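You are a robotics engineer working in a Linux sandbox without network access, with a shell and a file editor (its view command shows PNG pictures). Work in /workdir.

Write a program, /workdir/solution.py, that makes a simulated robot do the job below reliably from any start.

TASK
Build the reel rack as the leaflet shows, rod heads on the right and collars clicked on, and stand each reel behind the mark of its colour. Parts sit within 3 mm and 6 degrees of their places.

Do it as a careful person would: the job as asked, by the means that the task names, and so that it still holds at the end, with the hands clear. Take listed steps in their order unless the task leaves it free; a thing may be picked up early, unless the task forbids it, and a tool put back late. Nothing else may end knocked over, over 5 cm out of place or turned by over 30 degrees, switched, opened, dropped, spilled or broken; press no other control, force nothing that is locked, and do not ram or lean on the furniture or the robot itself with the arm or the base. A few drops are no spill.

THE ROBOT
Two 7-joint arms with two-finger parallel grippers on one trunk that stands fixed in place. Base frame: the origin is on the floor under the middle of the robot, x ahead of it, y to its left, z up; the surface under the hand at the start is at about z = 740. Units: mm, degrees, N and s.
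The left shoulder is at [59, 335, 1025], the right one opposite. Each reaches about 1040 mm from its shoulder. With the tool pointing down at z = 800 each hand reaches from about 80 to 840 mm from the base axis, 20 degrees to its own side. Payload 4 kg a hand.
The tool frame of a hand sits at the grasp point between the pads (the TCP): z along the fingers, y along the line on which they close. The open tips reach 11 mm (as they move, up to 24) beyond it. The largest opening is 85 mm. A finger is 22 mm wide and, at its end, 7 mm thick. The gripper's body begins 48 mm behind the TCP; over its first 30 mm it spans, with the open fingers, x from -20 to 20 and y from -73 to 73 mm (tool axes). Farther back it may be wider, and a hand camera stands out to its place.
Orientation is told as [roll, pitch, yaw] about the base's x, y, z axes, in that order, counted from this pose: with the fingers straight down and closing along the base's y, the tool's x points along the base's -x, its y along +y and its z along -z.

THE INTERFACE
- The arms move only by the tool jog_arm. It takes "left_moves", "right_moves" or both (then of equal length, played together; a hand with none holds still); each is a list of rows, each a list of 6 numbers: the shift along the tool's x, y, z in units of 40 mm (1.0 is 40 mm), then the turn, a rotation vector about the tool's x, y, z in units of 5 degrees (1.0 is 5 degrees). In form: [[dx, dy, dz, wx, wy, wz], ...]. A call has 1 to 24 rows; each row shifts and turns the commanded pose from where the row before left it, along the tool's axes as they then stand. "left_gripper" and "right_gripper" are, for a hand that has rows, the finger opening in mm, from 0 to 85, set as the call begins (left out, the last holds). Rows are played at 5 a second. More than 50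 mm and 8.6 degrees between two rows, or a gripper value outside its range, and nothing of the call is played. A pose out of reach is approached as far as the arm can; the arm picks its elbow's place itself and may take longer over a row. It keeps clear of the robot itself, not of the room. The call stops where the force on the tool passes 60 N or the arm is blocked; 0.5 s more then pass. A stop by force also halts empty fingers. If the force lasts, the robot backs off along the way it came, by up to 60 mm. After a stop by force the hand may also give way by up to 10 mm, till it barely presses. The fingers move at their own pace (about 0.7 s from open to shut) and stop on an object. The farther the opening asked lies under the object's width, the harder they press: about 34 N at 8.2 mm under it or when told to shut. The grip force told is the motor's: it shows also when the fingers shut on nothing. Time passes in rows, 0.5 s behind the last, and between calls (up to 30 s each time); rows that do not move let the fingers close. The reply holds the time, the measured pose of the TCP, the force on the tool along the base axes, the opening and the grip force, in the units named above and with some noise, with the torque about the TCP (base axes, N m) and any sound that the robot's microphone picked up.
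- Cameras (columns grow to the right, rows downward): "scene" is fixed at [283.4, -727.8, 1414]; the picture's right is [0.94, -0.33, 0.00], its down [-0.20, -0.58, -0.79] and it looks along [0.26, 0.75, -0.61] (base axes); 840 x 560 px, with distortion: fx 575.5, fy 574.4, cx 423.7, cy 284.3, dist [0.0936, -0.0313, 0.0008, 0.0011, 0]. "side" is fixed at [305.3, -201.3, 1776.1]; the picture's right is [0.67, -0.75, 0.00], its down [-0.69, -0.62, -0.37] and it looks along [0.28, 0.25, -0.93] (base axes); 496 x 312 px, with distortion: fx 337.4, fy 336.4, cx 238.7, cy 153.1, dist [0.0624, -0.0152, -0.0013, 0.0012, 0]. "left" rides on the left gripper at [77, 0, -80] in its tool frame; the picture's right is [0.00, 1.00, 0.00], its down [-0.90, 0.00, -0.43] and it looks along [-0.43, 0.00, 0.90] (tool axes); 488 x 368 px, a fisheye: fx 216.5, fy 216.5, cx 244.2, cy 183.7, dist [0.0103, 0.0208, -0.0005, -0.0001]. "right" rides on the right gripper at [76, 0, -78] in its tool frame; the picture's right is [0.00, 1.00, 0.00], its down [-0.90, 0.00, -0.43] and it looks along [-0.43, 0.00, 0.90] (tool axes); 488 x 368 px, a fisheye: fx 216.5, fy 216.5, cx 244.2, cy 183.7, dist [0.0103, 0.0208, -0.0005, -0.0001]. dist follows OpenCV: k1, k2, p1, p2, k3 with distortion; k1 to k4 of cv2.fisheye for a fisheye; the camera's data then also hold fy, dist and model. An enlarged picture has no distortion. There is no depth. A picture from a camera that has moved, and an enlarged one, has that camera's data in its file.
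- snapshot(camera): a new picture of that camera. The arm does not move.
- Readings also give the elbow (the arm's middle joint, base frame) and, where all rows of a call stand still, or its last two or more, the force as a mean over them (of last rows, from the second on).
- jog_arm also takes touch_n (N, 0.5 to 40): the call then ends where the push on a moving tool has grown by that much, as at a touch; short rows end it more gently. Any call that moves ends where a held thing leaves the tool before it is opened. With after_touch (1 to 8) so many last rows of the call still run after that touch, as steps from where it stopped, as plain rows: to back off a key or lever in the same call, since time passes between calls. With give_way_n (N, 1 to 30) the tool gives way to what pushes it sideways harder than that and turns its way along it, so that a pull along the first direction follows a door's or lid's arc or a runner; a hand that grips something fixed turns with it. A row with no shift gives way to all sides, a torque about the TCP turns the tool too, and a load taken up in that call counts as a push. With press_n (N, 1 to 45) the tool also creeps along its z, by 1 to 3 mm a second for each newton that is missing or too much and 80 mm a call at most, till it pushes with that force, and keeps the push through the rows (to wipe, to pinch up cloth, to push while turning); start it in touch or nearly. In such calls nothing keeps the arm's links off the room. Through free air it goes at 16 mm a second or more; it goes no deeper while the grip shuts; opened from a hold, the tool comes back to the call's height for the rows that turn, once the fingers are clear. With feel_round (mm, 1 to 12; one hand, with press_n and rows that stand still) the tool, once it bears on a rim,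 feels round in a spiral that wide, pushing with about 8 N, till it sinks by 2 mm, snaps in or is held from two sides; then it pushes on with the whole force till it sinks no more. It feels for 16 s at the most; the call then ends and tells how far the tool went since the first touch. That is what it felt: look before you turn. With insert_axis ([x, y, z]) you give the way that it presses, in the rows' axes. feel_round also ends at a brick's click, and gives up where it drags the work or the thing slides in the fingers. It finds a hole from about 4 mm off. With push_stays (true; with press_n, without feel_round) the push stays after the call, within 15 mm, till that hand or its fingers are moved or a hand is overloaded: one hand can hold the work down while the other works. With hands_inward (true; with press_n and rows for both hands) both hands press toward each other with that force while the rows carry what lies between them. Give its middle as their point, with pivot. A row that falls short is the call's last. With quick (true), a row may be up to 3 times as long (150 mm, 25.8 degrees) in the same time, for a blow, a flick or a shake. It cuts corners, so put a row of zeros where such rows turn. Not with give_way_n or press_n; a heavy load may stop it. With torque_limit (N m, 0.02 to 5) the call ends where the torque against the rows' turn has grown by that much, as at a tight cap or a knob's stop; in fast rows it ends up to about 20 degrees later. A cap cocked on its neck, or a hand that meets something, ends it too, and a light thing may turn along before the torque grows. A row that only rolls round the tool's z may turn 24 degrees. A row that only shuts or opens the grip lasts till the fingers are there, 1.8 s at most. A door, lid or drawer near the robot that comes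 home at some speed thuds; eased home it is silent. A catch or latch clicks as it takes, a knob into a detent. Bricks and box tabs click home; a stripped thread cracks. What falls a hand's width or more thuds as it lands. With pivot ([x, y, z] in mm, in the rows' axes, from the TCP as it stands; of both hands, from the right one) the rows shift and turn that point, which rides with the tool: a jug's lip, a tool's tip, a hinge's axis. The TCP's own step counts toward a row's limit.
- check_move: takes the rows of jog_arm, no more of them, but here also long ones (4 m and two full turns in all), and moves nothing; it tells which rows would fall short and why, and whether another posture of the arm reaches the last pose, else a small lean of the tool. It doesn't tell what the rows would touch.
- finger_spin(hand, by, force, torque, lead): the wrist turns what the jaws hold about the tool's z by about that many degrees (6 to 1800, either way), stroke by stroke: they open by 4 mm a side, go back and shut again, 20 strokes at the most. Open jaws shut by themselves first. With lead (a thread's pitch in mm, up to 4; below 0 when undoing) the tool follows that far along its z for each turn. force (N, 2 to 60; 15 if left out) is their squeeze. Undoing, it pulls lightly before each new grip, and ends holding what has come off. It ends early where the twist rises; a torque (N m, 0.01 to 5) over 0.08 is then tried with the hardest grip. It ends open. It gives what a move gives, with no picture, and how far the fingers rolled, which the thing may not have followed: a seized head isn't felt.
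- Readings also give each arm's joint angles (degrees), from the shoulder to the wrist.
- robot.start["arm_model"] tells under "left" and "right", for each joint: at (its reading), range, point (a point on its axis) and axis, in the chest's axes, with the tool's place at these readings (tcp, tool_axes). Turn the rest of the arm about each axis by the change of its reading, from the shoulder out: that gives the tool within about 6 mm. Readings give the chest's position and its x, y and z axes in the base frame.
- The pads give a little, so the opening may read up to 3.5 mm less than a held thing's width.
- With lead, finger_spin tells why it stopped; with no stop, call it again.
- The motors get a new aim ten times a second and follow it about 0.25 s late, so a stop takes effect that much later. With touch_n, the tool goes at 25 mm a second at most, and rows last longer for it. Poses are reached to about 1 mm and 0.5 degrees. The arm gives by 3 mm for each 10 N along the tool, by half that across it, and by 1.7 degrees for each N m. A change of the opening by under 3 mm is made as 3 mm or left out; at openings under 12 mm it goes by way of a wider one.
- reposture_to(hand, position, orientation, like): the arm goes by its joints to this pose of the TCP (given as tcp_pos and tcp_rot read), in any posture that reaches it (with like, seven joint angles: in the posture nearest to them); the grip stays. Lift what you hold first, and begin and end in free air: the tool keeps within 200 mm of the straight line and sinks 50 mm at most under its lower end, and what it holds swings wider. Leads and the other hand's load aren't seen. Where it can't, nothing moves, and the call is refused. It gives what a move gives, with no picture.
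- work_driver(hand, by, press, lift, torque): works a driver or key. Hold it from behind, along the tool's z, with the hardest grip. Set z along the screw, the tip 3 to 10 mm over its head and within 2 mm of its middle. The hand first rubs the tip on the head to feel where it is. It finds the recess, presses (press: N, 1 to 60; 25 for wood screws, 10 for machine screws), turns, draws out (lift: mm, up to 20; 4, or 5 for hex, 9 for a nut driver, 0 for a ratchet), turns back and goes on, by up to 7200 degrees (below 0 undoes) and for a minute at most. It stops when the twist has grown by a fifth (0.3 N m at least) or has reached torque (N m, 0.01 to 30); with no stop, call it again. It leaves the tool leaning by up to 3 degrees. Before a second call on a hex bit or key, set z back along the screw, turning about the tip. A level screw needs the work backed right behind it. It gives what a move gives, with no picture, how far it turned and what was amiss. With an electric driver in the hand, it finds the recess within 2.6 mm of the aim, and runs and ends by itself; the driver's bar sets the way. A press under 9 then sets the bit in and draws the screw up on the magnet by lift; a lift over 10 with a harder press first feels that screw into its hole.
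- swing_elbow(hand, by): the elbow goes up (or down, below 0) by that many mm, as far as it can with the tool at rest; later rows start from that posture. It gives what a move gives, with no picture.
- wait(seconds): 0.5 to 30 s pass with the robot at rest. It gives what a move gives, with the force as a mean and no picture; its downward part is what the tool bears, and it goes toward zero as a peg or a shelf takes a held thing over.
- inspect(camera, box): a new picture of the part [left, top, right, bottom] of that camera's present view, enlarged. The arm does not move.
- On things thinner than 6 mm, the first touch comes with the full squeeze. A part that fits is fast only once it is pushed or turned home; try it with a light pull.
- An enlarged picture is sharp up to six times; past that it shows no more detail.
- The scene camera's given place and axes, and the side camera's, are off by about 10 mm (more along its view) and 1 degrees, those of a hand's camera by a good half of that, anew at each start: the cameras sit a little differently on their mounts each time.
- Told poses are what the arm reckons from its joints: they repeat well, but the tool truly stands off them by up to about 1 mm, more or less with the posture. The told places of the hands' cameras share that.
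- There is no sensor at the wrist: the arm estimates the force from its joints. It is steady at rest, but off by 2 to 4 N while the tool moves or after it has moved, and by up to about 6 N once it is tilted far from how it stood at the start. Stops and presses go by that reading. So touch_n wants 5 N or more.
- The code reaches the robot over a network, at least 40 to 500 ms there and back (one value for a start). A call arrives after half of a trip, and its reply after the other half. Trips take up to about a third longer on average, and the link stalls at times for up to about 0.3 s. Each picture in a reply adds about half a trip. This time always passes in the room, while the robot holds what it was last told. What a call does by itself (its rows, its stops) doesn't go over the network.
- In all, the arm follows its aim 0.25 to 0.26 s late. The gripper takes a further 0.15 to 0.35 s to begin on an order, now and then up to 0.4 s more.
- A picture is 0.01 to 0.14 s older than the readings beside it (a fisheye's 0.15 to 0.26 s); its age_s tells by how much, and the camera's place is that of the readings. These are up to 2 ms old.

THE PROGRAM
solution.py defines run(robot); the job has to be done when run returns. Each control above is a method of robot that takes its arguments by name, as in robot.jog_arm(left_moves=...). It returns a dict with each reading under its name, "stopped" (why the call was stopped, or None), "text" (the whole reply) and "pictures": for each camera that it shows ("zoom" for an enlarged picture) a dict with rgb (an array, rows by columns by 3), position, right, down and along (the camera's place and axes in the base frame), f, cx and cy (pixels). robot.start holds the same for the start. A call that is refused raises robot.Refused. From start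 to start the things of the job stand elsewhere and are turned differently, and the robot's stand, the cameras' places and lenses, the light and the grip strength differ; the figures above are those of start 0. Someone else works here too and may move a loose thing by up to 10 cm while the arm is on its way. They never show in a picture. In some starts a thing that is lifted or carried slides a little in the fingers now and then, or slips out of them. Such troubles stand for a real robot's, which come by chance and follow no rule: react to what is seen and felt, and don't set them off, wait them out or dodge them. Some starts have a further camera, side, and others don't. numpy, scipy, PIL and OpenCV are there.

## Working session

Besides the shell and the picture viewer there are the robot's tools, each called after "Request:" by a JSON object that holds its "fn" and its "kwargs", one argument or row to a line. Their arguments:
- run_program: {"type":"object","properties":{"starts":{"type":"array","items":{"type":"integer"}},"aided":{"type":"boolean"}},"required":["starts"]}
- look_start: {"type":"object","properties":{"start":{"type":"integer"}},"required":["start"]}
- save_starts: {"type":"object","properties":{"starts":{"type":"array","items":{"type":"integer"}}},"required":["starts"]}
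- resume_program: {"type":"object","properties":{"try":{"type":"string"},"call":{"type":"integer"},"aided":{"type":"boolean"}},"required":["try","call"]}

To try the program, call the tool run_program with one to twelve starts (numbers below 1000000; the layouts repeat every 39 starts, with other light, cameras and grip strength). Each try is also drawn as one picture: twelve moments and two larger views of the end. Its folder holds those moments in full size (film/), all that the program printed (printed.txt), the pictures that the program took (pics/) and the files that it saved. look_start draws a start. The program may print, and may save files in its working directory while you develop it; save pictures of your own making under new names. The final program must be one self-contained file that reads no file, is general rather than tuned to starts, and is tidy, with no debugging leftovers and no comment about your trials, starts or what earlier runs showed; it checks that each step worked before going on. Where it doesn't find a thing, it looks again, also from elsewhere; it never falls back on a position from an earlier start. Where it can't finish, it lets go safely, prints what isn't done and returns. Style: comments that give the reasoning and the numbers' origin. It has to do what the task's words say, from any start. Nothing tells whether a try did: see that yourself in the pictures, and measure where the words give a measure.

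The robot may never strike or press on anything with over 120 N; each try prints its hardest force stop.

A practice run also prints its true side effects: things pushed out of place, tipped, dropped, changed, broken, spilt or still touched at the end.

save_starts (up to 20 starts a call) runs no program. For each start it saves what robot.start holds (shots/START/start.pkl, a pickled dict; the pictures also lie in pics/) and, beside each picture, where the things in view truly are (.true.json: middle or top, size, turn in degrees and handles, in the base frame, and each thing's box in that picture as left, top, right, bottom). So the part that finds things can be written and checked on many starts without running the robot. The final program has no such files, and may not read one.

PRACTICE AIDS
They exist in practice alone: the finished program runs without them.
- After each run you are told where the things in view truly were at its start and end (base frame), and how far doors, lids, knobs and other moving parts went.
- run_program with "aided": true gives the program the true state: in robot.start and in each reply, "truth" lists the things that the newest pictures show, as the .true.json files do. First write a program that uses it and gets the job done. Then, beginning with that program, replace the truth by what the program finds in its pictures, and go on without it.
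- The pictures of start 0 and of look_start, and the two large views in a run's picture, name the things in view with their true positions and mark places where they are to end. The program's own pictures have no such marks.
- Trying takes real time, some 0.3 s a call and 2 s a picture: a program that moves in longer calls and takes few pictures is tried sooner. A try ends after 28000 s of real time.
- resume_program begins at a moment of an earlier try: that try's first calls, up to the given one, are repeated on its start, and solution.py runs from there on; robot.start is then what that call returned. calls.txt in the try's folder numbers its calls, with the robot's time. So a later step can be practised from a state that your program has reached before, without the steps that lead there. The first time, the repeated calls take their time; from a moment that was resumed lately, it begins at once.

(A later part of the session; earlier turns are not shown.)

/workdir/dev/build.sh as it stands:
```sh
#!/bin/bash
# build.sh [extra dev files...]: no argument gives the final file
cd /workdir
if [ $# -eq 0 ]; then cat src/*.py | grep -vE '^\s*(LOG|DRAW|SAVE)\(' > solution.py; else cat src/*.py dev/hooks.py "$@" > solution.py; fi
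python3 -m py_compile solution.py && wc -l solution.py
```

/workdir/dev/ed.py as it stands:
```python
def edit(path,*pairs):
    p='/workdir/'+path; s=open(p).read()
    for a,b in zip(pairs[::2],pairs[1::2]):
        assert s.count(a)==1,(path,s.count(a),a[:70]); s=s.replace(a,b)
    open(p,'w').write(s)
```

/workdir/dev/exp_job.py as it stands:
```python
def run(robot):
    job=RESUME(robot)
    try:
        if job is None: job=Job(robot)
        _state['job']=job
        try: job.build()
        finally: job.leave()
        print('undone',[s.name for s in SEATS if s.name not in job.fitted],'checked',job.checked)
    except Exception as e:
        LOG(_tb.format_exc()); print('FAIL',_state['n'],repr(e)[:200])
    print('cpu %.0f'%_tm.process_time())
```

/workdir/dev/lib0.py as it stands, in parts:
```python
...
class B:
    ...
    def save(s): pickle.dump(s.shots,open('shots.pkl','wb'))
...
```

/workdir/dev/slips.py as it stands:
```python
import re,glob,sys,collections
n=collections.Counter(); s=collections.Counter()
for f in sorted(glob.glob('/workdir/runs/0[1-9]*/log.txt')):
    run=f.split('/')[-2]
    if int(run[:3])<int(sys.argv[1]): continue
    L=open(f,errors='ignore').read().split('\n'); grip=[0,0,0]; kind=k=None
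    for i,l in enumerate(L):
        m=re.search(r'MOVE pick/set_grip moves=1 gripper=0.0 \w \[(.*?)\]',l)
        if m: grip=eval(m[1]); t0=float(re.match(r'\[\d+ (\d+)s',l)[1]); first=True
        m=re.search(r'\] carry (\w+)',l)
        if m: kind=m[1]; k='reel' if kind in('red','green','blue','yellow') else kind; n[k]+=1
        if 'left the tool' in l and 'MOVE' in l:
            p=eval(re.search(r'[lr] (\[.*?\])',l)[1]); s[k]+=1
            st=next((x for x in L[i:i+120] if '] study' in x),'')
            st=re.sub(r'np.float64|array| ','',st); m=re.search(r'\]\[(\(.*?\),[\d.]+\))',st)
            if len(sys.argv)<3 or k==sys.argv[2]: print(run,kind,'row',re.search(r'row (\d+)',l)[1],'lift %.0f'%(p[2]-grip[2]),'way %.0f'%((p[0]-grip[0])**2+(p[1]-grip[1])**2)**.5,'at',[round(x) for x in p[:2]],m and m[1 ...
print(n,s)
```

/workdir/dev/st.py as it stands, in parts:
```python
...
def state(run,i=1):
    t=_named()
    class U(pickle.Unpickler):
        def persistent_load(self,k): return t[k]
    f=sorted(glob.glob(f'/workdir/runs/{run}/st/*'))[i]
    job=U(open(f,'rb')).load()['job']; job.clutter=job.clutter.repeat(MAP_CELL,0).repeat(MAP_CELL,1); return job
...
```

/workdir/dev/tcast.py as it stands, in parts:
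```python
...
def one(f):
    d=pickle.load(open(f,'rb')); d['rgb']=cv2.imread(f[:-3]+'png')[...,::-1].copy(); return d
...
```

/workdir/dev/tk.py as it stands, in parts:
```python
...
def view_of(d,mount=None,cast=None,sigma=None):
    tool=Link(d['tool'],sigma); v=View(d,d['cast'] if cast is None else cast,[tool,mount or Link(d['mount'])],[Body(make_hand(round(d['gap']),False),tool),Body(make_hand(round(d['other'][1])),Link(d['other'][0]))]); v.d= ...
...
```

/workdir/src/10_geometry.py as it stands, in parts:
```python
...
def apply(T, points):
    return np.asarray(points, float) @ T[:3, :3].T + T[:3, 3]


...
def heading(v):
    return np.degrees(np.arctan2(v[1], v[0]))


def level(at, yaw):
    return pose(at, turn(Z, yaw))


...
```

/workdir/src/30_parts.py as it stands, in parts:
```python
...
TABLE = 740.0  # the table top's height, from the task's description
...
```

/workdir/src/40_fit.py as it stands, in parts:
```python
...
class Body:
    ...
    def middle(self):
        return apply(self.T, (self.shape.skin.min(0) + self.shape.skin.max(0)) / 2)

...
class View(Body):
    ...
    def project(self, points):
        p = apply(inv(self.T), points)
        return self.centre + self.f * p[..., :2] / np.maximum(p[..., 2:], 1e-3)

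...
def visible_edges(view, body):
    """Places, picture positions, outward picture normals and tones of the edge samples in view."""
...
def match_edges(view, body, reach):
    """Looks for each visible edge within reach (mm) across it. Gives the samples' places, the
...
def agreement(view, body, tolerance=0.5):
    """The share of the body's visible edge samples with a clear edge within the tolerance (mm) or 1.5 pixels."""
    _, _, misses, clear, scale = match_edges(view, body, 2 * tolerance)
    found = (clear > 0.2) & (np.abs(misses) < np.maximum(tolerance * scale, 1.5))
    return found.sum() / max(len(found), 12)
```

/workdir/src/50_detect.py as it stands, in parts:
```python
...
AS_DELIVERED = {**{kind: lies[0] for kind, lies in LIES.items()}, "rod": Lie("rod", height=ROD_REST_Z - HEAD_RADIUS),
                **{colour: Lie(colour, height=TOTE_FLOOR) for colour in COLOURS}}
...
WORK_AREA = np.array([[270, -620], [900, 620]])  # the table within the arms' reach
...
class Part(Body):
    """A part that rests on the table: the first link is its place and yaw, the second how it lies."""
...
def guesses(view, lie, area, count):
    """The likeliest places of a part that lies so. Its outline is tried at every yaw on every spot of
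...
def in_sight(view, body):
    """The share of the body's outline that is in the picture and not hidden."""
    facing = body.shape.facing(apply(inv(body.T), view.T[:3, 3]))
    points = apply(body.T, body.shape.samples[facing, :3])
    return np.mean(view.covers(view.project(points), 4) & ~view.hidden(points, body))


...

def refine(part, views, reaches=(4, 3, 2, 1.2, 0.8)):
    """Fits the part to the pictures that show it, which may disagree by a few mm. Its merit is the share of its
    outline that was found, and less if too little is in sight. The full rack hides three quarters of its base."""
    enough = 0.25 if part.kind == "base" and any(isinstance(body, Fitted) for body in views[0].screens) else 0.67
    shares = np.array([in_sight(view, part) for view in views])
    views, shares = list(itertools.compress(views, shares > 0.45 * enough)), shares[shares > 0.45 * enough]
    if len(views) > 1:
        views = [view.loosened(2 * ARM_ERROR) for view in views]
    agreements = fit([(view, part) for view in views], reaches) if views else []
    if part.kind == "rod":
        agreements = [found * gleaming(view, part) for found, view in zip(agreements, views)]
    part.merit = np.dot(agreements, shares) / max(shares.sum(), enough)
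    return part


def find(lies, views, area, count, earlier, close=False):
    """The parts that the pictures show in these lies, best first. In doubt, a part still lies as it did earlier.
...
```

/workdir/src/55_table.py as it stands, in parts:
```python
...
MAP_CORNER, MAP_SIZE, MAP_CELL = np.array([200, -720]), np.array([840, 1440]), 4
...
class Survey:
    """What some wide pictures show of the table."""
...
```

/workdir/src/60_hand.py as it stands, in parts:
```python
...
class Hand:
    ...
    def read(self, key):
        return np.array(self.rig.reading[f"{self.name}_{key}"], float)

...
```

```bash
cd /workdir/dev && cat > t58.py <<'E'
exec(open('tcast.py').read().split("if __name__")[0])
run='029_start63'
S=[one(f) for f in sorted(glob.glob(f'/workdir/runs/{run}/v/*.pkl'))[:4]]
job=state(run,1)
V=[view_of(d,getattr(job.rig,d['hand']).mount) for d in S[:4]]
for v in V: v.screens=v.hands+[job.rack]
T=Survey(V)
for p in find([AS_DELIVERED['guide']],V,WORK_AREA,10,[]):
    depth=ndimage.distance_transform_edt(~T.bare)*MAP_CELL; cell=((p.middle[:2]-MAP_CORNER)//MAP_CELL).astype(int).clip(0,np.array(depth.shape)-1)
    print(p.middle,'%.0f'%heading(p.T[:3,0]),'%.2f'%p.merit,depth[tuple(cell)], [round(agreement(v,p),2) for v in V], [round(in_sight(v,p),2) for v in V])
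for v in V: print([(apply(G,(0,0,0))[:2].round().tolist(),round(heading(G[:3,0]))) for G in guesses(v,AS_DELIVERED['guide'],WORK_AREA,10)])
print([(p.kind,p.middle.round().tolist(),round(p.merit,2)) for p in job.loose])
E
python3 t58.py; cat tcast.py | head -40; grep -n -i "guide" ../runs/029_start63/log.txt | cut -c1-260 | head -30
```

```text
[ 782.31 -243.74  749.85] 94 0.72 24.0 [np.float64(0.17), np.float64(0.72), np.float64(0.0), np.float64(0.74)] [np.float64(0.03), np.float64(1.0), np.float64(0.0), np.float64(1.0)]
[587.18 -73.15 749.92] -0 0.64 0.0 [np.float64(0.52), np.float64(0.87), np.float64(0.0), np.float64(0.72)] [np.float64(1.0), np.float64(0.38), np.float64(0.0), np.float64(1.0)]
[ 736.99 -283.25  749.9 ] 99 0.53 0.0 [np.float64(0.0), np.float64(0.53), np.float64(0.0), np.float64(0.54)] [np.float64(0.0), np.float64(1.0), np.float64(0.0), np.float64(0.77)]
[591.66  66.35 749.94] 32 0.44 8.94427190999916 [np.float64(0.5), np.float64(0.0), np.float64(0.26), np.float64(0.37)] [np.float64(1.0), np.float64(0.0), np.float64(0.36), np.float64(1.0)]
[684.62 201.55 749.96] 92 0.41 8.0 [np.float64(0.4), np.float64(0.0), np.float64(0.38), np.float64(0.47)] [np.float64(1.0), np.float64(0.0), np.float64(1.0), np.float64(0.26)]
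[617.57 322.09 749.91] 163 0.39 8.94427190999916 [np.float64(0.32), np.float64(0.0), np.float64(0.46), np.float64(0.0)] [np.float64(1.0), np.float64(0.0), np.float64(1.0), np.float64(0.0)]
[501.91 269.76 749.99] 171 0.36 12.649110640673518 [np.float64(0.33), np.float64(0.0), np.float64(0.31), np.float64(0.0)] [np.float64(1.0), np.float64(0.0), np.float64(1.0), np.float64(0.0)]
[893.8  498.31 749.9 ] 2 0.32 0.0 [np.float64(0.04), np.float64(0.0), np.float64(0.32), np.float64(0.0)] [np.float64(0.17), np.float64(0.0), np.float64(1.0), np.float64(0.0)]
[([567.0, -71.0], 177), ([588.0, -71.0], 0), ([555.0, -71.0], 0), ([603.0, -71.0], 177), ([603.0, 73.0], 30), ([612.0, 79.0], 33), ([573.0, 55.0], 30), ([531.0, -71.0], 177), ([585.0, 61.0], 33), ([594.0, 67.0], 30)]
[([735.0, -266.0], 100), ([729.0, -290.0], 94), ([570.0, -77.0], 0), ([780.0, -263.0], 94), ([732.0, -248.0], 100), ([735.0, -281.0], 100), ([780.0, -278.0], 97), ([780.0, -242.0], 91), ([780.0, -224.0], 91), ([732.0, -302.0], 94)]
[([576.0, 337.0], 164), ([465.0, 274.0], 172), ([615.0, 325.0], 164), ([588.0, 334.0], 164), ([603.0, 328.0], 164), ([504.0, 268.0], 172), ([894.0, 499.0], 0), ([882.0, 499.0], 0), ([684.0, 202.0], 94), ([483.0, 271.0], 169)]
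[([567.0, -71.0], 177), ([555.0, -71.0], 177), ([588.0, -74.0], 0), ([600.0, -74.0], 0), ([540.0, -71.0], 177), ([627.0, -74.0], 0), ([726.0, -245.0], 94), ([516.0, -71.0], 177), ([606.0, 73.0], 30), ([780.0, -278.0], 94)]
[('green', [746.0, 105.0, 793.0], np.float64(0.86)), ('red', [741.0, 155.0, 793.0], np.float64(0.94)), ('blue', [732.0, 256.0, 793.0], np.float64(0.91)), ('yellow', [736.0, 205.0, 793.0], np.float64(0.97)), ('rod', [738.0, -272.0, 758.0], np.float64(0.65)), ('rod', [788.0, -269.0, 758.0], np.float64(0.64)), ('divider', [450.0, 120.0, 771.0], np.float64(1.0)), ('divider', [563.0, 187.0, 771.0], np.float64(1.0)), ('divider', [581.0, 60.0, 771.0], np.float64(0.99)), ('divider', [595.0, 328.0, 771.0], np.float64(0.99)), ('divider', [495.0, 272.0, 771.0], np.float64(0.95)), ('collar', [742.0, -92.0, 749.0], np.float64(1.0)), ('collar', [626.0, 389.0, 749.0], np.float64(0.95)), ('collar', [630.0, 445.0, 749.0], np.float64(0.95)), ('collar', [624.0, 500.0, 749.0], np.float64(0.94)), ('collar', [628.0, 556.0, 749.0], np.float64(0.93)), ('collar', [787.0, -89.0, 749.0], np.float64(0.91))]
exec(open('st.py').read())
def one(f):
    d=pickle.load(open(f,'rb')); d['rgb']=cv2.imread(f[:-3]+'png')[...,::-1].copy(); return d
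def mode(rgb):
    p=cv2.resize(rgb.astype('f4'),None,fx=1/8,fy=1/8,interpolation=cv2.INTER_AREA).reshape(-1,3); p=p[p.mean(1)>0.4*np.percentile(p.mean(1),95)]
    c=p/p.mean(1,keepdims=True); s=c[::17]; n=(np.abs(s[:,None]-c).max(2)<0.012).sum(1); m=s[n.argmax()]
    for _ in range(3): m=c[np.abs(c-m).max(1)<0.02].mean(0)
    return m,(np.abs(c-m).max(1)<0.02).mean()
if __name__=='__main__':
  for run in sorted(os.listdir('/workdir/runs')):
    if run[:3] not in sys.argv[1].split(','): continue
    W=[one(f) for f in sorted(glob.glob(f'/workdir/runs/{run}/v/*.pkl'))[:4]]
    print(run,'  '.join('%s %s %.2f'%(d['hand'][0],np.round(1000*(mode(d['rgb'])[0]-d['cast'])).astype(int),mode(d['rgb'])[1]) for d in W))
451:[322 588s] ===== tape guide cpu 41 rss 336
452:[322 588s] SETBACK tape guide no guide is in sight
465:[333 605s] survey [('green', 0, 746.0, 105.0, 793.0, 0.86), ('red', 0, 741.0, 156.0, 793.0, 0.93), ('blue', 0, 733.0, 256.0, 793.0, 0.91), ('yellow', 0, 737.0, 206.0, 793.0, 0.97), ('guide', 0, 571.0, -67.0, 750.0, 0.82)] rack [405.28 -99.63 764.5 ]
474:[338 633s] ===== tape guide cpu 59 rss 336
477:[340 637s] find_again guide merit 0.95 [572.  -65.8 749.9] yaw 173.2 true None
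482:[343 640s] second look guide 0.98
486:[346 646s] carry guide via [540.    36.57] length 337 fall [33. 47. 32. 55. 87. 87. 87. 87.]
492:[351 655s] measure tape guide [0.82 0.92] [0.93 0.89] slide [ 1.56  0.06  0.29  0.04 -0.26  0.14] rack [ 0.93  0.57  0.19 -0.02 -0.01 -0.  ]
506:[361 669s] sits tape guide [0.89 0.77] [-0.34  0.3  -0.13  1.26  0.11  0.1 ] true None
661:[466 834s] sits tape guide [0.91 0.9 ] [-0.61 -0.41 -0.81 -0.86  0.    0.1 ] true None
```

```bash
cd /workdir/dev && cat hooks.py | head -70; cat st.py; grep -n -i "guide" ../runs/029_start63/*.txt | grep -v log.txt | cut -c1-300 | head; ls ../runs/029_start63
```

```text
# ---- development hooks (never part of the final file) ----
import pickle as _pk, time as _tm, os as _os, traceback as _tb, sys as _sys, glob as _gl
_os.environ['OMP_NUM_THREADS']='1'; cv2.setNumThreads(1)
np.set_printoptions(precision=2,suppress=True,linewidth=200)
_log=open('log.txt','w',buffering=1); _state=dict(n=0,truth={},rig=None,pic=None,tr=None)
def LOG(*a):
    r=_state['rig']; print('[%d %.0fs]'%(_state['n'],r.reading.get('t',0) if r else 0),*a,file=_log)
_call=Rig.call
def _where():
    f=_sys._getframe(2); names=[]
    while f and f.f_code.co_name!='run':
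        if f.f_code.co_name not in('play','move','attempt','_photo2','photograph','look','<lambda>','<listcomp>','_fa2'): names.append(f.f_code.co_name)
        f=f.f_back
    return '/'.join(names[:2][::-1])
def _call2(self,control,**k):
    _state['rig']=self; r=_call(self,control,**k); _state['n']+=1
    if control=='inspect': _state['pic']=r['pictures']['zoom']; _state['tr']=r.get('truth')
    else:
        hs=[h for h in('left','right') if h+'_moves' in k or k.get('hand')==h] or ['left','right']
        LOG('MOVE' if control=='jog_arm' else control,_where(),' '.join('%s=%s'%(a.replace('left_','').replace('right_',''),len(b) if 'moves' in a else b) for a,b in k.items()),*['%s %s %s F%s g%.1f/%.0f q%s'%(h[0],r[h+'_tcp_pos'],r[h+'_tcp_rot'],r[h+'_force'],r[h+'_finger_gap'],r[h+'_grasp_force'],[round(x) for x in r[h+'_joint angles']]) for h in hs if h+'_tcp_pos' in r],
            (r['stopped'] or '')[:140])
        for l in r['text'].split('\n'):
            if l and not l.startswith(('chest','t:','stopped','truth','left joints','right joints',*[h+'_'+k for h in('left','right') for k in('tcp','force','moment','finger','grasp','joint','elbow','mean')])): LOG('TEXT',l)
    return r
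Rig.call=_call2
_photo=Hand.photograph
def _photo2(self,*a,**k):
    v=_photo(self,*a,**k)
    tag='/'.join(_sys._getframe(i).f_code.co_name for i in (3,2,1)); v.n=_state['n']
    d=dict(_state['pic'],tool=v.chain[0].T.copy(),mount=self.mount.T.copy(),cast=self.cast,gap=self.gap,hand=self.name,tag=tag,truth=_state['tr'],other=(self.rig.other(self).T,self.rig.other(self).gap))
    j=_state.get('job')
    if j is not None:
        d['rack']=j.rack.T if j.rack else None; d['load']=(j.load.kind,j.load.hand.name,j.load.T) if j.load else None; d['fitted']=list(j.fitted)
    d.pop('rgb'); _os.makedirs('v',exist_ok=True); _pk.dump(d,open('v/%03d.pkl'%_state['n'],'wb')); cv2.imwrite('v/%03d.png'%_state['n'],_state['pic']['rgb'][...,::-1])
    LOG('photo',self.name,tag,'f=%d'%d['f']); return v
Hand.photograph=_photo2
def TRUE(word,near):
    tr=[t for t in (_state['tr'] or []) if word in t['name']]
    t=min(tr,key=lambda t:np.linalg.norm(t['centre']-near),default=None)
    return t and (t['centre'],t.get('yaw'),t.get('tilt'))
def DRAW(views,bodies):
    for v in views:
        im=(255*np.clip(v.rgb/1.5,0,1)**.7).astype('u1')[...,::-1].copy()
        for b in bodies:
            _,px,n,_=visible_edges(v,b); _,_,m,c,sc=match_edges(v,b,1.0)
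            for p,mm,cc,s in zip(px,m,c,sc): cv2.circle(im,(int(p[0]),int(p[1])),1,(0,255,0) if cc>.2 and abs(mm)<max(1.5,.5*s) else (255,0,255),-1)
        _os.makedirs('o',exist_ok=True); cv2.imwrite('o/%03d.jpg'%v.n,im)
_ag=agreement
def agreement(view,body,tolerance=0.5):
    a=_ag(view,body,tolerance)
    if tolerance>1: LOG('second look',getattr(body,'kind',''),'%.2f'%a)
    return a
def _named():
    g=globals(); t={('class',k):v for k,v in g.items() if isinstance(v,type) and v.__module__==Job.__module__}
    t.update({('shape',k):v for k,v in SHAPES.items()})
    t.update({('lie',k,i):l for k,v in LIES.items() for i,l in enumerate(v)})
    t.update({('deliv',k):v for k,v in AS_DELIVERED.items() if v not in LIES[k]})
    t.update({('grip',k,i):l for k,v in GRIPS.items() for i,l in enumerate(v)})
    t.update({('ogrip',k,i):l for k,v in OTHER_GRIPS.items() for i,l in enumerate(v)})
    t.update({('seat',s.name):s for s in SEATS})
    return t
def SAVE(job,name=''):
    ids={id(v):k for k,v in _named().items()}; ids[id(job.rig.robot)]=('robot',)
    class P(_pk.Pickler):
        def persistent_id(self,o): return ids.get(id(o))
    _os.makedirs('st',exist_ok=True)
    with open('st/%03d_t%.1f.pkl'%(_state['n'],job.rig.reading['t']),'wb') as f:
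        c=job.clutter; job.clutter=c[::MAP_CELL,::MAP_CELL].copy(); P(f).dump(dict(job=job,n=_state['n'])); job.clutter=c
# loads a saved job state offline
exec(open('/workdir/dev/tk.py').read())
def LOG(*a): print(*a)
def DRAW(*a): pass
def TRUE(*a): pass
def _named():
    g=globals(); t={('class',k):v for k,v in g.items() if isinstance(v,type) and v.__module__==Job.__module__}
    t.update({('shape',k):v for k,v in SHAPES.items()})
    t.update({('lie',k,i):l for k,v in LIES.items() for i,l in enumerate(v)})
    t.update({('deliv',k):v for k,v in AS_DELIVERED.items() if v not in LIES[k]})
    t.update({('grip',k,i):l for k,v in GRIPS.items() for i,l in enumerate(v)})
    t.update({('ogrip',k,i):l for k,v in OTHER_GRIPS.items() for i,l in enumerate(v)})
    t.update({('seat',s.name):s for s in SEATS}); t[('robot',)]=None
    return t
def state(run,i=1):
    t=_named()
    class U(pickle.Unpickler):
        def persistent_load(self,k): return t[k]
    f=sorted(glob.glob(f'/workdir/runs/{run}/st/*'))[i]
    job=U(open(f,'rb')).load()['job']; job.clutter=job.clutter.repeat(MAP_CELL,0).repeat(MAP_CELL,1); return job
def mapimg(job):
    im=np.clip((job.clutter-TABLE)*4,0,255).astype('u1'); im=np.dstack([im]*3)
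    R=Relief(np.zeros_like(job.clutter),job.loose+job.assembly(),0).top>0; im[R,1]=160
    return Image.fromarray(im[::-1,::-1])
../runs/029_start63/printed.txt:1:tape guide: no guide is in sight
calls.txt
film
film.png
log.txt
o
pics
printed.txt
solution.py
st
v
```

```bash
cd /workdir/dev && cat > t59.py <<'E'
exec(open('tcast.py').read().split("if __name__")[0])
run='029_start63'
S=[one(f) for f in sorted(glob.glob(f'/workdir/runs/{run}/v/*.pkl'))[:4]]
job=state(run,1)
V=[view_of(d,getattr(job.rig,d['hand']).mount) for d in S[:4]]
for v in V: v.screens=v.hands+[job.rack]
lie=AS_DELIVERED['guide']
ims=[]
for x in (555,560,567,575,580,588):
    p=refine(Part(lie,level((x,-73,TABLE),0)),V)
    print(x,p.middle,'%.1f'%heading(p.T[:3,0]),'%.2f'%p.merit,[round(float(agreement(v,p)),2) for v in V])
p=refine(Part(lie,level((567,-73,TABLE),0)),V)
for v in (V[0],V[1],V[3]):
    px=v.project(p.points); lo=np.maximum(px.min(0)-25,0).astype(int); hi=(px.max(0)+25).astype(int)
    im=(255*np.clip(v.rgb/1.3,0,1)).astype('u1')[lo[1]:hi[1],lo[0]:hi[0]]; k=4
    im=cv2.resize(im,None,fx=k,fy=k,interpolation=cv2.INTER_CUBIC)
    _,px,n,_=visible_edges(v,p); _,_,m,c,sc=match_edges(v,p,1.0)
    for q,mm,cc,s in zip(px,m,c,sc): cv2.circle(im,tuple(((q-lo)*k).astype(int).tolist()),2,(0,255,0) if cc>.2 and abs(mm)<max(1.5,.5*s) else (255,0,255),-1)
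    ims.append(im); print(v.rgb[tuple(v.project(p.middle)[::-1].astype(int))])
H=max(i.shape[0] for i in ims)
Image.fromarray(np.hstack([np.pad(i,((0,H-i.shape[0]),(0,4),(0,0))) for i in ims])).save('/workdir/tmp/m.png')
E
python3 t59.py
```

```text
555 [553.03 -72.95 749.94] -0.4 0.62 [0.47, 0.78, 0.0, 0.7]
560 [560.73 -73.02 749.96] -0.4 0.55 [0.39, 0.79, 0.0, 0.52]
567 [569.1  -73.18 749.97] -0.4 0.85 [0.71, 0.99, 0.0, 0.78]
575 [577.51 -73.1  749.95] -0.4 0.57 [0.35, 0.83, 0.0, 0.61]
580 [579.32 -73.06 749.93] -0.4 0.56 [0.34, 0.81, 0.0, 0.56]
588 [587.18 -73.14 749.92] -0.4 0.64 [0.52, 0.87, 0.0, 0.72]
[0.79 0.8  0.79]
[0.77 0.88 0.93]
[0.76 0.77 0.77]
```

View /workdir/tmp/m.png

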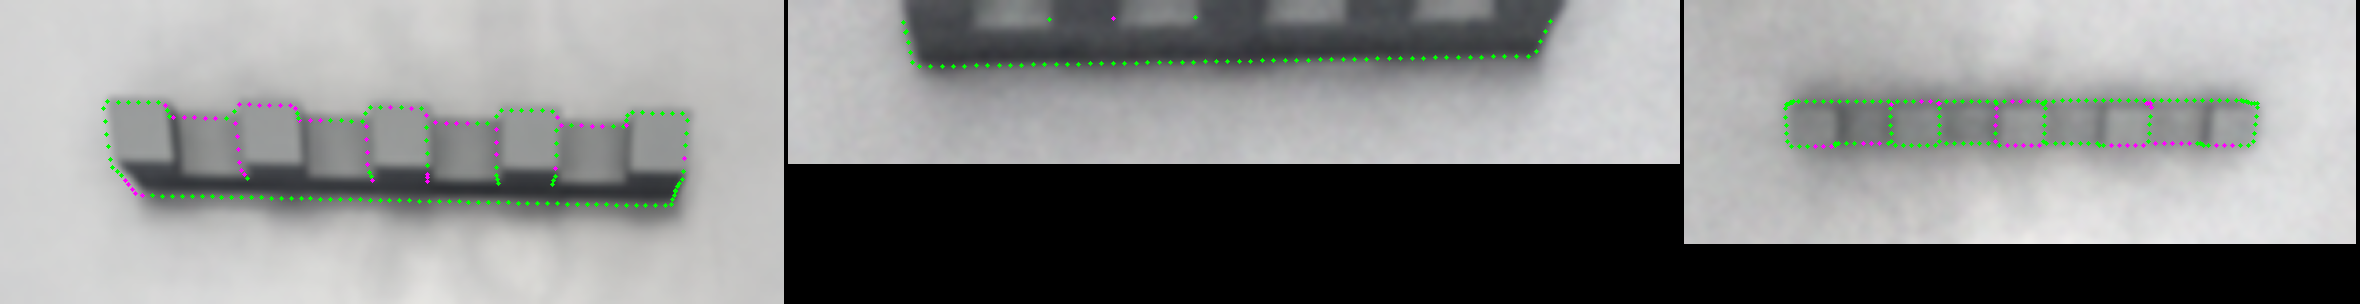

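```bash
cd /workdir/dev && cat > t59.py <<'E'
exec(open('tcast.py').read().split("if __name__")[0])
run='029_start63'
S=[one(f) for f in sorted(glob.glob(f'/workdir/runs/{run}/v/*.pkl'))[:4]]
job=state(run,1)
V=[view_of(d,getattr(job.rig,d['hand']).mount) for d in S[:4]]
for v in V: v.screens=v.hands+[job.rack]
lie=AS_DELIVERED['guide']
for i,v in enumerate(V):
  for G in guesses(v,lie,WORK_AREA,10):
    if np.hypot(G[0,3]-568,G[1,3]+73)<12:
        for R in ((4,3,2,1.2,0.8),(4,4,3,2,1.2,0.8),(6,4,3,2,1.2,0.8),(4,3,2,1.2,0.8,4,3,2,1.2,0.8)):
            p=refine(Part(lie,G),V,R)
            print(i,G[:2,3],round(heading(G[:3,0])),len(R),p.middle,'%.1f'%heading(p.T[:3,0]),'%.2f'%p.merit,[round(float(agreement(v,p)),2) for v in V])
E
python3 t59.py; cat tsurv.py
```

```text
0 [567. -71.] 177 5 [568.64 -72.33 749.94] 177.8 0.64 [0.64, 0.52, 0.0, 0.57]
0 [567. -71.] 177 6 [568.7  -72.4  749.95] 177.8 0.65 [0.61, 0.52, 0.0, 0.58]
0 [567. -71.] 177 6 [568.7  -73.05 749.95] 179.6 0.82 [0.68, 0.97, 0.0, 0.74]
0 [567. -71.] 177 10 [568.7  -73.05 749.95] 179.6 0.82 [0.66, 0.97, 0.0, 0.74]
1 [570. -77.] 0 5 [569.39 -76.69 749.93] -0.4 0.56 [0.26, 0.4, 0.0, 0.74]
1 [570. -77.] 0 6 [569.21 -75.22 749.9 ] -0.4 0.78 [0.84, 0.26, 0.0, 0.69]
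1 [570. -77.] 0 6 [569.16 -74.39 750.  ] -0.4 0.88 [0.86, 0.49, 0.0, 0.69]
1 [570. -77.] 0 10 [569.37 -76.68 749.93] -0.4 0.56 [0.26, 0.4, 0.0, 0.74]
3 [567. -71.] 177 5 [568.64 -72.33 749.94] 177.8 0.64 [0.64, 0.52, 0.0, 0.57]
3 [567. -71.] 177 6 [568.7  -72.4  749.95] 177.8 0.65 [0.61, 0.52, 0.0, 0.58]
3 [567. -71.] 177 6 [568.7  -73.05 749.95] 179.6 0.82 [0.68, 0.97, 0.0, 0.74]
3 [567. -71.] 177 10 [568.7  -73.05 749.95] 179.6 0.82 [0.66, 0.97, 0.0, 0.74]
# re-runs the first survey of earlier tries and compares with the parts that were picked up in them
exec(open('tcast.py').read().split("if __name__")[0])
import time
def LOG(*a): pass
for run in sys.argv[1:]:
    run=run.split('/')[-1]
    try: job=state(run,1)
    except Exception as e: continue
    fs=sorted(glob.glob(f'/workdir/runs/{run}/v/*.pkl'))[:4]; S=[one(f) for f in fs]
    if not all('wide' in d['tag'] for d in S) or job.fitted or job.rack is None: continue
    for h in job.rig.hands: h.cast=colour_cast(h.lens['rgb'])
    V=[view_of(d,getattr(job.rig,d['hand']).mount,getattr(job.rig,d['hand']).cast) for d in S]
    old=job.loose; job.loose=[]; job.tote=[]; t=time.process_time(); job.survey(V)
    def lone(A,B): return [(p.kind,*p.middle[:2].round().astype(int).tolist(),round(float(p.merit),2)) for p in A if not any(q.kind==p.kind and np.linalg.norm(q.middle-p.middle)<6 for q in B) and not(p.kind=='collar' and p.middle[1]>320)]
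    n={k:sum(p.kind==k and not(k=='collar' and p.middle[1]>320) for p in job.loose) for k in KIT}
    print(run,'%.0fs'%(time.process_time()-t),'OK' if n==KIT else n,'lost',lone(old,job.loose),'new',lone(job.loose,old),'min %.2f'%min(p.merit for p in job.loose if p.middle[1]<320 or p.kind!='collar'),flush=True)
```

```bash
cd /workdir/dev && cat > p1.py <<'E'
from ed import edit
edit('src/50_detect.py','def refine(part, views, reaches=(4, 3, 2, 1.2, 0.8)):','def refine(part, views, reaches=(6, 4, 3, 2, 1.2, 0.8)):')
E
python3 p1.py; cat tk.py | head -20; ls ../runs | tr '\n' ' '; (timeout 560 python3 tsurv.py ../runs/029* ../runs/026* > /tmp/a.txt 2>&1 &) ; timeout 560 python3 tsurv.py ../runs/022* ../runs/023* ../runs/024* ../runs/025* > /tmp/b.txt 2>&1; sleep 20; cat /tmp/a.txt /tmp/b.txt
```

```text
# dev toolkit: loads src pieces
import sys; sys.path.insert(0,'/workdir/dev')
from data import *
from PIL import Image, ImageDraw
load_src(globals()); PIXEL_CENTRE=0.5
def casts(start):
    st=pickle.load(open(f'/workdir/shots/{start}/start.pkl','rb')); return {h:colour_cast(st['pictures'][h]['rgb']) for h in('left','right')}
def view_of(d,mount=None,cast=None,sigma=None):
    tool=Link(d['tool'],sigma); v=View(d,d['cast'] if cast is None else cast,[tool,mount or Link(d['mount'])],[Body(make_hand(round(d['gap']),False),tool),Body(make_hand(round(d['other'][1])),Link(d['other'][0]))]); v.d=d; return v
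def tool_of(r,h): return pose(r[h+'_tcp_pos'],Rotation.from_euler('xyz',r[h+'_tcp_rot'],degrees=True).as_matrix()@POINT_DOWN)
def cam_of(p):
    u,_,vt=np.linalg.svd(np.c_[p['right'],p['down'],p['along']]); return pose(p['position'],u@vt)
def overlay(view,bodies,k=2,gamma=0.7):
    im=Image.fromarray((255*(np.clip(view.rgb/1.5,0,1))**gamma).astype('u1')).resize((view.size[0]*k,view.size[1]*k),Image.BICUBIC); D=ImageDraw.Draw(im)
    for b in bodies:
        _,px,n,_=visible_edges(view,b); _,_,m,c,sc=match_edges(view,b,1.0)
        for p,mm,cc,s in zip((px+0.5-PIXEL_CENTRE)*k,m,c,sc):
            D.ellipse([p[0]-1,p[1]-1,p[0]+1,p[1]+1],fill=(0,255,0) if cc>.2 and abs(mm)<max(1.5,.5*s) else (255,0,255))
    return im
def mont(ims,cols,w=None):
002_start0 004_start0 005_start0 006_start0 006_start6 007_start1 007_start13 007_start14 007_start15 007_start19 007_start2 007_start22 007_start24 007_start25 007_start4 007_start5 007_start9 008_start1 009_start1 009_start4 010_start0 010_start2 010_start4 010_start5 011_start5 012_start5 013_start0 013_start2 013_start3 013_start4 013_start5 013_start6 014_start0 014_start2 014_start3 014_start4 014_start5 014_start6 015_start10 015_start11 015_start12 015_start7 015_start8 015_start9 016_start0 016_start12 016_start13 016_start3 016_start7 016_start9 017_start14 017_start15 017_start16 017_start17 017_start18 017_start19 018_start18 018_start20 018_start21 018_start22 018_start23 018_start24 018_start25 019_start18 019_start23 019_start40 019_start42 019_start48 019_start52 020_start40 021_start40 022_start39 022_start41 022_start43 022_start44 022_start45 022_start46 022_start48 023_start47 023_start49 023_start50 023_start51 023_start53 023_start54 023_start55 025_start54 026_start395 026_start50 026_start56 026_start57 026_start58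 026_start59 026_start60 026_start61 027_start56 028_start56 029_start62 029_start63 029_start64 029_start78 029_start79 029_start80 029_start81 029_start82 029_start62 18s OK lost [] new [] min 0.76
029_start63 19s OK lost [] new [('guide', 569, -74, 0.88)] min 0.63
029_start64 17s OK lost [] new [] min 0.78
029_start78 21s OK lost [] new [] min 0.67
029_start79 20s OK lost [] new [] min 0.76
029_start80 21s OK lost [] new [] min 0.63
029_start81 19s OK lost [] new [] min 0.82
029_start82 19s OK lost [] new [] min 0.82
026_start395 18s OK lost [] new [] min 0.77
026_start50 18s OK lost [] new [] min 0.70
026_start56 21s OK lost [] new [] min 0.78
026_start57 18s OK lost [] new [('divider', 562, 322, 0.99)] min 0.83
026_start58 20s OK lost [] new [] min 0.84
026_start59 19s OK lost [] new [] min 0.78
022_start39 21s OK lost [] new [] min 0.73
022_start41 21s OK lost [] new [('divider', 512, 284, 0.7), ('divider', 523, 245, 0.64)] min 0.64
022_start43 18s OK lost [] new [] min 0.84
022_start44 20s OK lost [] new [] min 0.78
022_start45 22s OK lost [] new [] min 0.87
022_start46 17s OK lost [] new [] min 0.82
022_start48 19s OK lost [] new [] min 0.77
023_start47 20s OK lost [] new [] min 0.86
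023_start49 18s OK lost [] new [] min 0.81
023_start50 18s OK lost [] new [] min 0.72
023_start51 19s OK lost [] new [] min 0.79
023_start53 17s OK lost [] new [] min 0.81
023_start54 17s OK lost [] new [] min 0.82
023_start55 19s OK lost [] new [] min 0.78
```

```bash
cd /workdir && cat dev/brief.sh; cat runs/029_start62/printed.txt; W=260 dev/brief.sh 029_start62 'collar|SETBACK' | sed -n 1,60p
```

```text
#!/bin/bash
# brief.sh RUN [regex]: the log without the moves
grep -av "\] photo\|\] MOVE\|\] swing_elbow\|as the arm can: row 1$\|SAVED\|^  " /workdir/runs/$1/log.txt | sed -E 's/np.float(64|32)//g; s/([0-9]\.[0-9]{2})[0-9]+/\1/g; s/  +/ /g' | grep -aE "${2:-.}" | cut -c1-${W:-170}
back collar: the collar has moved
front collar: the collar is not where it seemed to be
undone [] checked True
cpu 85
[24 57s] survey [('green', 0, 713.0, 217.0, 793.0, 0.93), ('red', 0, 711.0, 268.0, 793.0, 0.83), ('blue', 0, 707.0, 370.0, 793.0, 0.9), ('yellow', 0, 709.0, 319.0, 793.0, 0.83), ('rod', 0, 723.0, -209.0, 758.0, 0.91), ('rod', 0, 675.0, -196.0, 758.0, 0.86), ('
[236 475s] ===== back collar cpu 34 rss 327
[240 485s] find_again collar merit 1.00 [759.21 31.83 748.66] yaw -96.0 true None
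[243 488s] second look collar 0.00
[243 488s] SETBACK back collar the collar has moved
[253 506s] survey [('green', 0, 713.0, 217.0, 793.0, 0.93), ('red', 0, 711.0, 267.0, 793.0, 0.84), ('blue', 0, 708.0, 369.0, 793.0, 0.89), ('yellow', 0, 710.0, 319.0, 793.0, 0.85), ('guide', 0, 672.0, 50.0, 750.0, 0.95), ('collar', 0, 577.0, 536.0, 749.0, 0.95
[266 554s] study collar [710.19 82.69 748.72] [(0, array([710., 83., 749.]), 0.93), (1, array([707., 95., 774.]), 0.4)] true None
[266 554s] ===== back collar cpu 53 rss 327
[268 560s] find_again collar merit 1.00 [710.67 84.49 748.66] yaw -70.1 true None
[271 567s] find_again collar merit 1.00 [709.7 83.46 748.66] yaw -70.0 true None
[274 571s] second look collar 1.00
[276 575s] carry collar via [579.92 59.7 ] length 262 fall [28. 36. 21. 18. 18. 18.]
[280 583s] measure back collar [0. 0.95] [1.] slide [-0.79 -1.25 -0.18 -0.83 1.09 0.26] rack [-1.76 0.23 -0.26 0.01 -0.04 -0.17]
[296 606s] ===== front collar cpu 55 rss 327
[301 618s] SETBACK front collar the collar is not where it seemed to be
[310 636s] survey [('green', 0, 714.0, 218.0, 793.0, 0.93), ('red', 0, 712.0, 268.0, 793.0, 0.82), ('blue', 0, 708.0, 370.0, 793.0, 0.88), ('yellow', 0, 710.0, 320.0, 793.0, 0.86), ('guide', 0, 672.0, 51.0, 750.0, 0.94), ('collar', 0, 576.0, 537.0, 749.0, 0.94
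[323 680s] study collar [604.95 146. 748.44] [(0, array([605., 146., 749.]), 0.98), (1, array([603., 156., 770.]), 0.45)] true None
[323 680s] ===== front collar cpu 74 rss 327
[325 686s] find_again collar merit 1.00 [605.7 146.43 748.66] yaw -89.0 true None
[329 694s] find_again collar merit 1.00 [604.62 146.03 748.66] yaw -88.6 true None
[332 698s] second look collar 1.00
[334 702s] carry collar via [494.43 91.33] length 252 fall [18. 18. 18. 18. 18. 18.]
[338 709s] measure front collar [0. 0.95] [1.] slide [-0.73 -1.12 -1.14 0.12 1.21 -0.54] rack [-1.51 0.68 -0.12 0.02 -0.05 -0.18]
```

```bash
cd /workdir && python3 dev/slips.py 14 | cut -c1-200 | tail -90
```

```text
014_start0 base row 13 lift 14 way 41 at [427, -82] None
014_start0 divider row 8 lift 49 way 359 at [444, -137] (0,([490.,-137.,787.]),0.99)
014_start6 divider row 5 lift 61 way 1 at [500, 305] (0,([499.,304.,771.]),1.0)
014_start6 yellow row 21 lift 30 way 238 at [601, 10] (0,([612.,55.,791.]),1.0)
015_start12 divider row 7 lift 57 way 21 at [545, 208] (0,([476.,277.,771.]),1.0)
015_start7 rod row 11 lift 23 way 206 at [527, -364] (0,([439.,-310.,742.]),0.79)
016_start0 divider row 18 lift 32 way 232 at [552, 127] (0,([551.,161.,770.]),1.0)
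016_start12 divider row 15 lift 32 way 153 at [538, 38] (0,([534.,71.,771.]),1.0)
016_start13 divider row 5 lift 62 way 0 at [511, 99] (0,([509.,98.,771.]),0.99)
016_start13 collar row 24 lift 17 way 317 at [497, 57] (0,([528.,39.,745.]),1.0)
016_start13 yellow row 12 lift 85 way 382 at [534, -156] (0,([532.,-160.,791.]),1.0)
016_start7 divider row 17 lift 31 way 212 at [534, 70] (0,([533.,104.,771.]),1.0)
016_start7 divider row 11 lift 31 way 111 at [542, -7] (0,([542.,28.,771.]),1.0)
016_start7 green row 12 lift 30 way 97 at [654, 203] (0,([662.,233.,791.]),1.0)
017_start14 collar row 10 lift 18 way 101 at [419, 54] (0,([438.,65.,749.]),1.0)
017_start15 divider row 23 lift 32 way 312 at [526, 158] (0,([529.,193.,771.]),1.0)
018_start20 divider row 22 lift 30 way 192 at [537, -28] (0,([537.,4.,771.]),1.0)
018_start20 divider row 24 lift 32 way 323 at [538, 47] (0,([538.,78.,771.]),1.0)
018_start21 divider row 20 lift 32 way 263 at [541, 72] (0,([542.,106.,771.]),1.0)
019_start23 green row 12 lift 30 way 107 at [670, 124] (0,([686.,152.,791.]),1.0)
019_start42 collar row 16 lift 16 way 190 at [505, 42] (0,([527.,33.,749.]),0.99)
019_start42 blue row 5 lift 58 way 1 at [689, 336] (0,([678.,336.,791.]),1.0)
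019_start42 yellow row 13 lift 59 way 444 at [533, -129] (0,([538.,-81.,791.]),1.0)
019_start48 divider row 7 lift 36 way 429 at [544, -148] (0,([542.,-113.,771.]),1.0)
019_start48 rod row 4 lift 48 way 0 at [728, -341] (0,([727.,-235.,747.]),0.87)
022_start41 base row 24 lift 15 way 31 at [412, -100] None
022_start41 rod row 19 lift 22 way 208 at [408, -440] (0,([454.,-334.,747.]),0.86)
022_start45 collar row 13 lift 18 way 109 at [500, 98] (0,([497.,85.,749.]),1.0)
022_start46 divider row 23 lift 32 way 281 at [541, 13] (0,([531.,46.,771.]),1.0)
022_start46 collar row 11 lift 18 way 118 at [396, 37] (0,([402.,33.,749.]),1.0)
022_start46 blue row 5 lift 58 way 1 at [717, 442] (0,([720.,447.,793.]),1.0)
022_start46 blue row 6 lift 59 way 4 at [715, 446] (1,([725.,484.,773.]),0.99)
022_start48 divider row 22 lift 32 way 285 at [543, -97] (0,([542.,-62.,771.]),1.0)
022_start48 collar row 4 lift 16 way 308 at [499, 139] (0,([497.,146.,749.]),1.0)
022_start48 green row 15 lift 29 way 144 at [689, 66] (0,([700.,111.,793.]),1.0)
022_start48 yellow row 6 lift 61 way 9 at [712, 296] (0,([717.,308.,793.]),1.0)
023_start54 collar row 19 lift 18 way 49 at [456, 69] (0,([453.,78.,749.]),1.0)
023_start54 collar row 4 lift 24 way 64 at [404, 32] (1,([400.,4.,748.]),1.0)
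026_start50 base row 20 lift 790 way 420 at [408, -101] None
026_start57 divider row 14 lift 836 way 579 at [555, 166] (0,([559.,199.,771.]),1.0)
026_start57 rod row 1 lift 798 way 642 at [472, -436] (0,([472.,-333.,747.]),0.85)
026_start57 collar row 8 lift 783 way 448 at [443, 64] (0,([463.,81.,749.]),1.0)
026_start59 divider row 4 lift 846 way 425 at [413, -100] (0,([412.,-100.,780.]),0.83)
026_start59 divider row 11 lift 838 way 570 at [513, 249] (0,([511.,283.,771.]),1.0)
026_start59 collar row 16 lift 790 way 378 at [376, 33] (0,([378.,21.,749.]),0.99)
026_start59 yellow row 10 lift 884 way 665 at [640, 179] (0,([700.,203.,791.]),0.98)
028_start56 green row 1 lift 766 way 507 at [480, 162] None
029_start81 divider row 14 lift 852 way 571 at [544, -172] (0,([544.,-137.,771.]),1.0)
029_start81 red row 24 lift 870 way 577 at [576, -28] (0,([527.,10.,791.]),0.99)
029_start81 blue row 16 lift 870 way 619 at [544, 296] (0,([554.,332.,793.]),1.0)
Counter({'divider': 354, 'reel': 241, 'collar': 228, 'rod': 132, 'base': 69, 'guide': 64}) Counter({'divider': 19, 'reel': 14, 'collar': 10, 'rod': 4, 'base': 3})
```

```bash
cd /workdir && dev/build.sh dev/exp_job.py && df -h /workdir | tail -1
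```

```text
2132 solution.py
/dev/vda        252G  9.9G   72G  13% /
```

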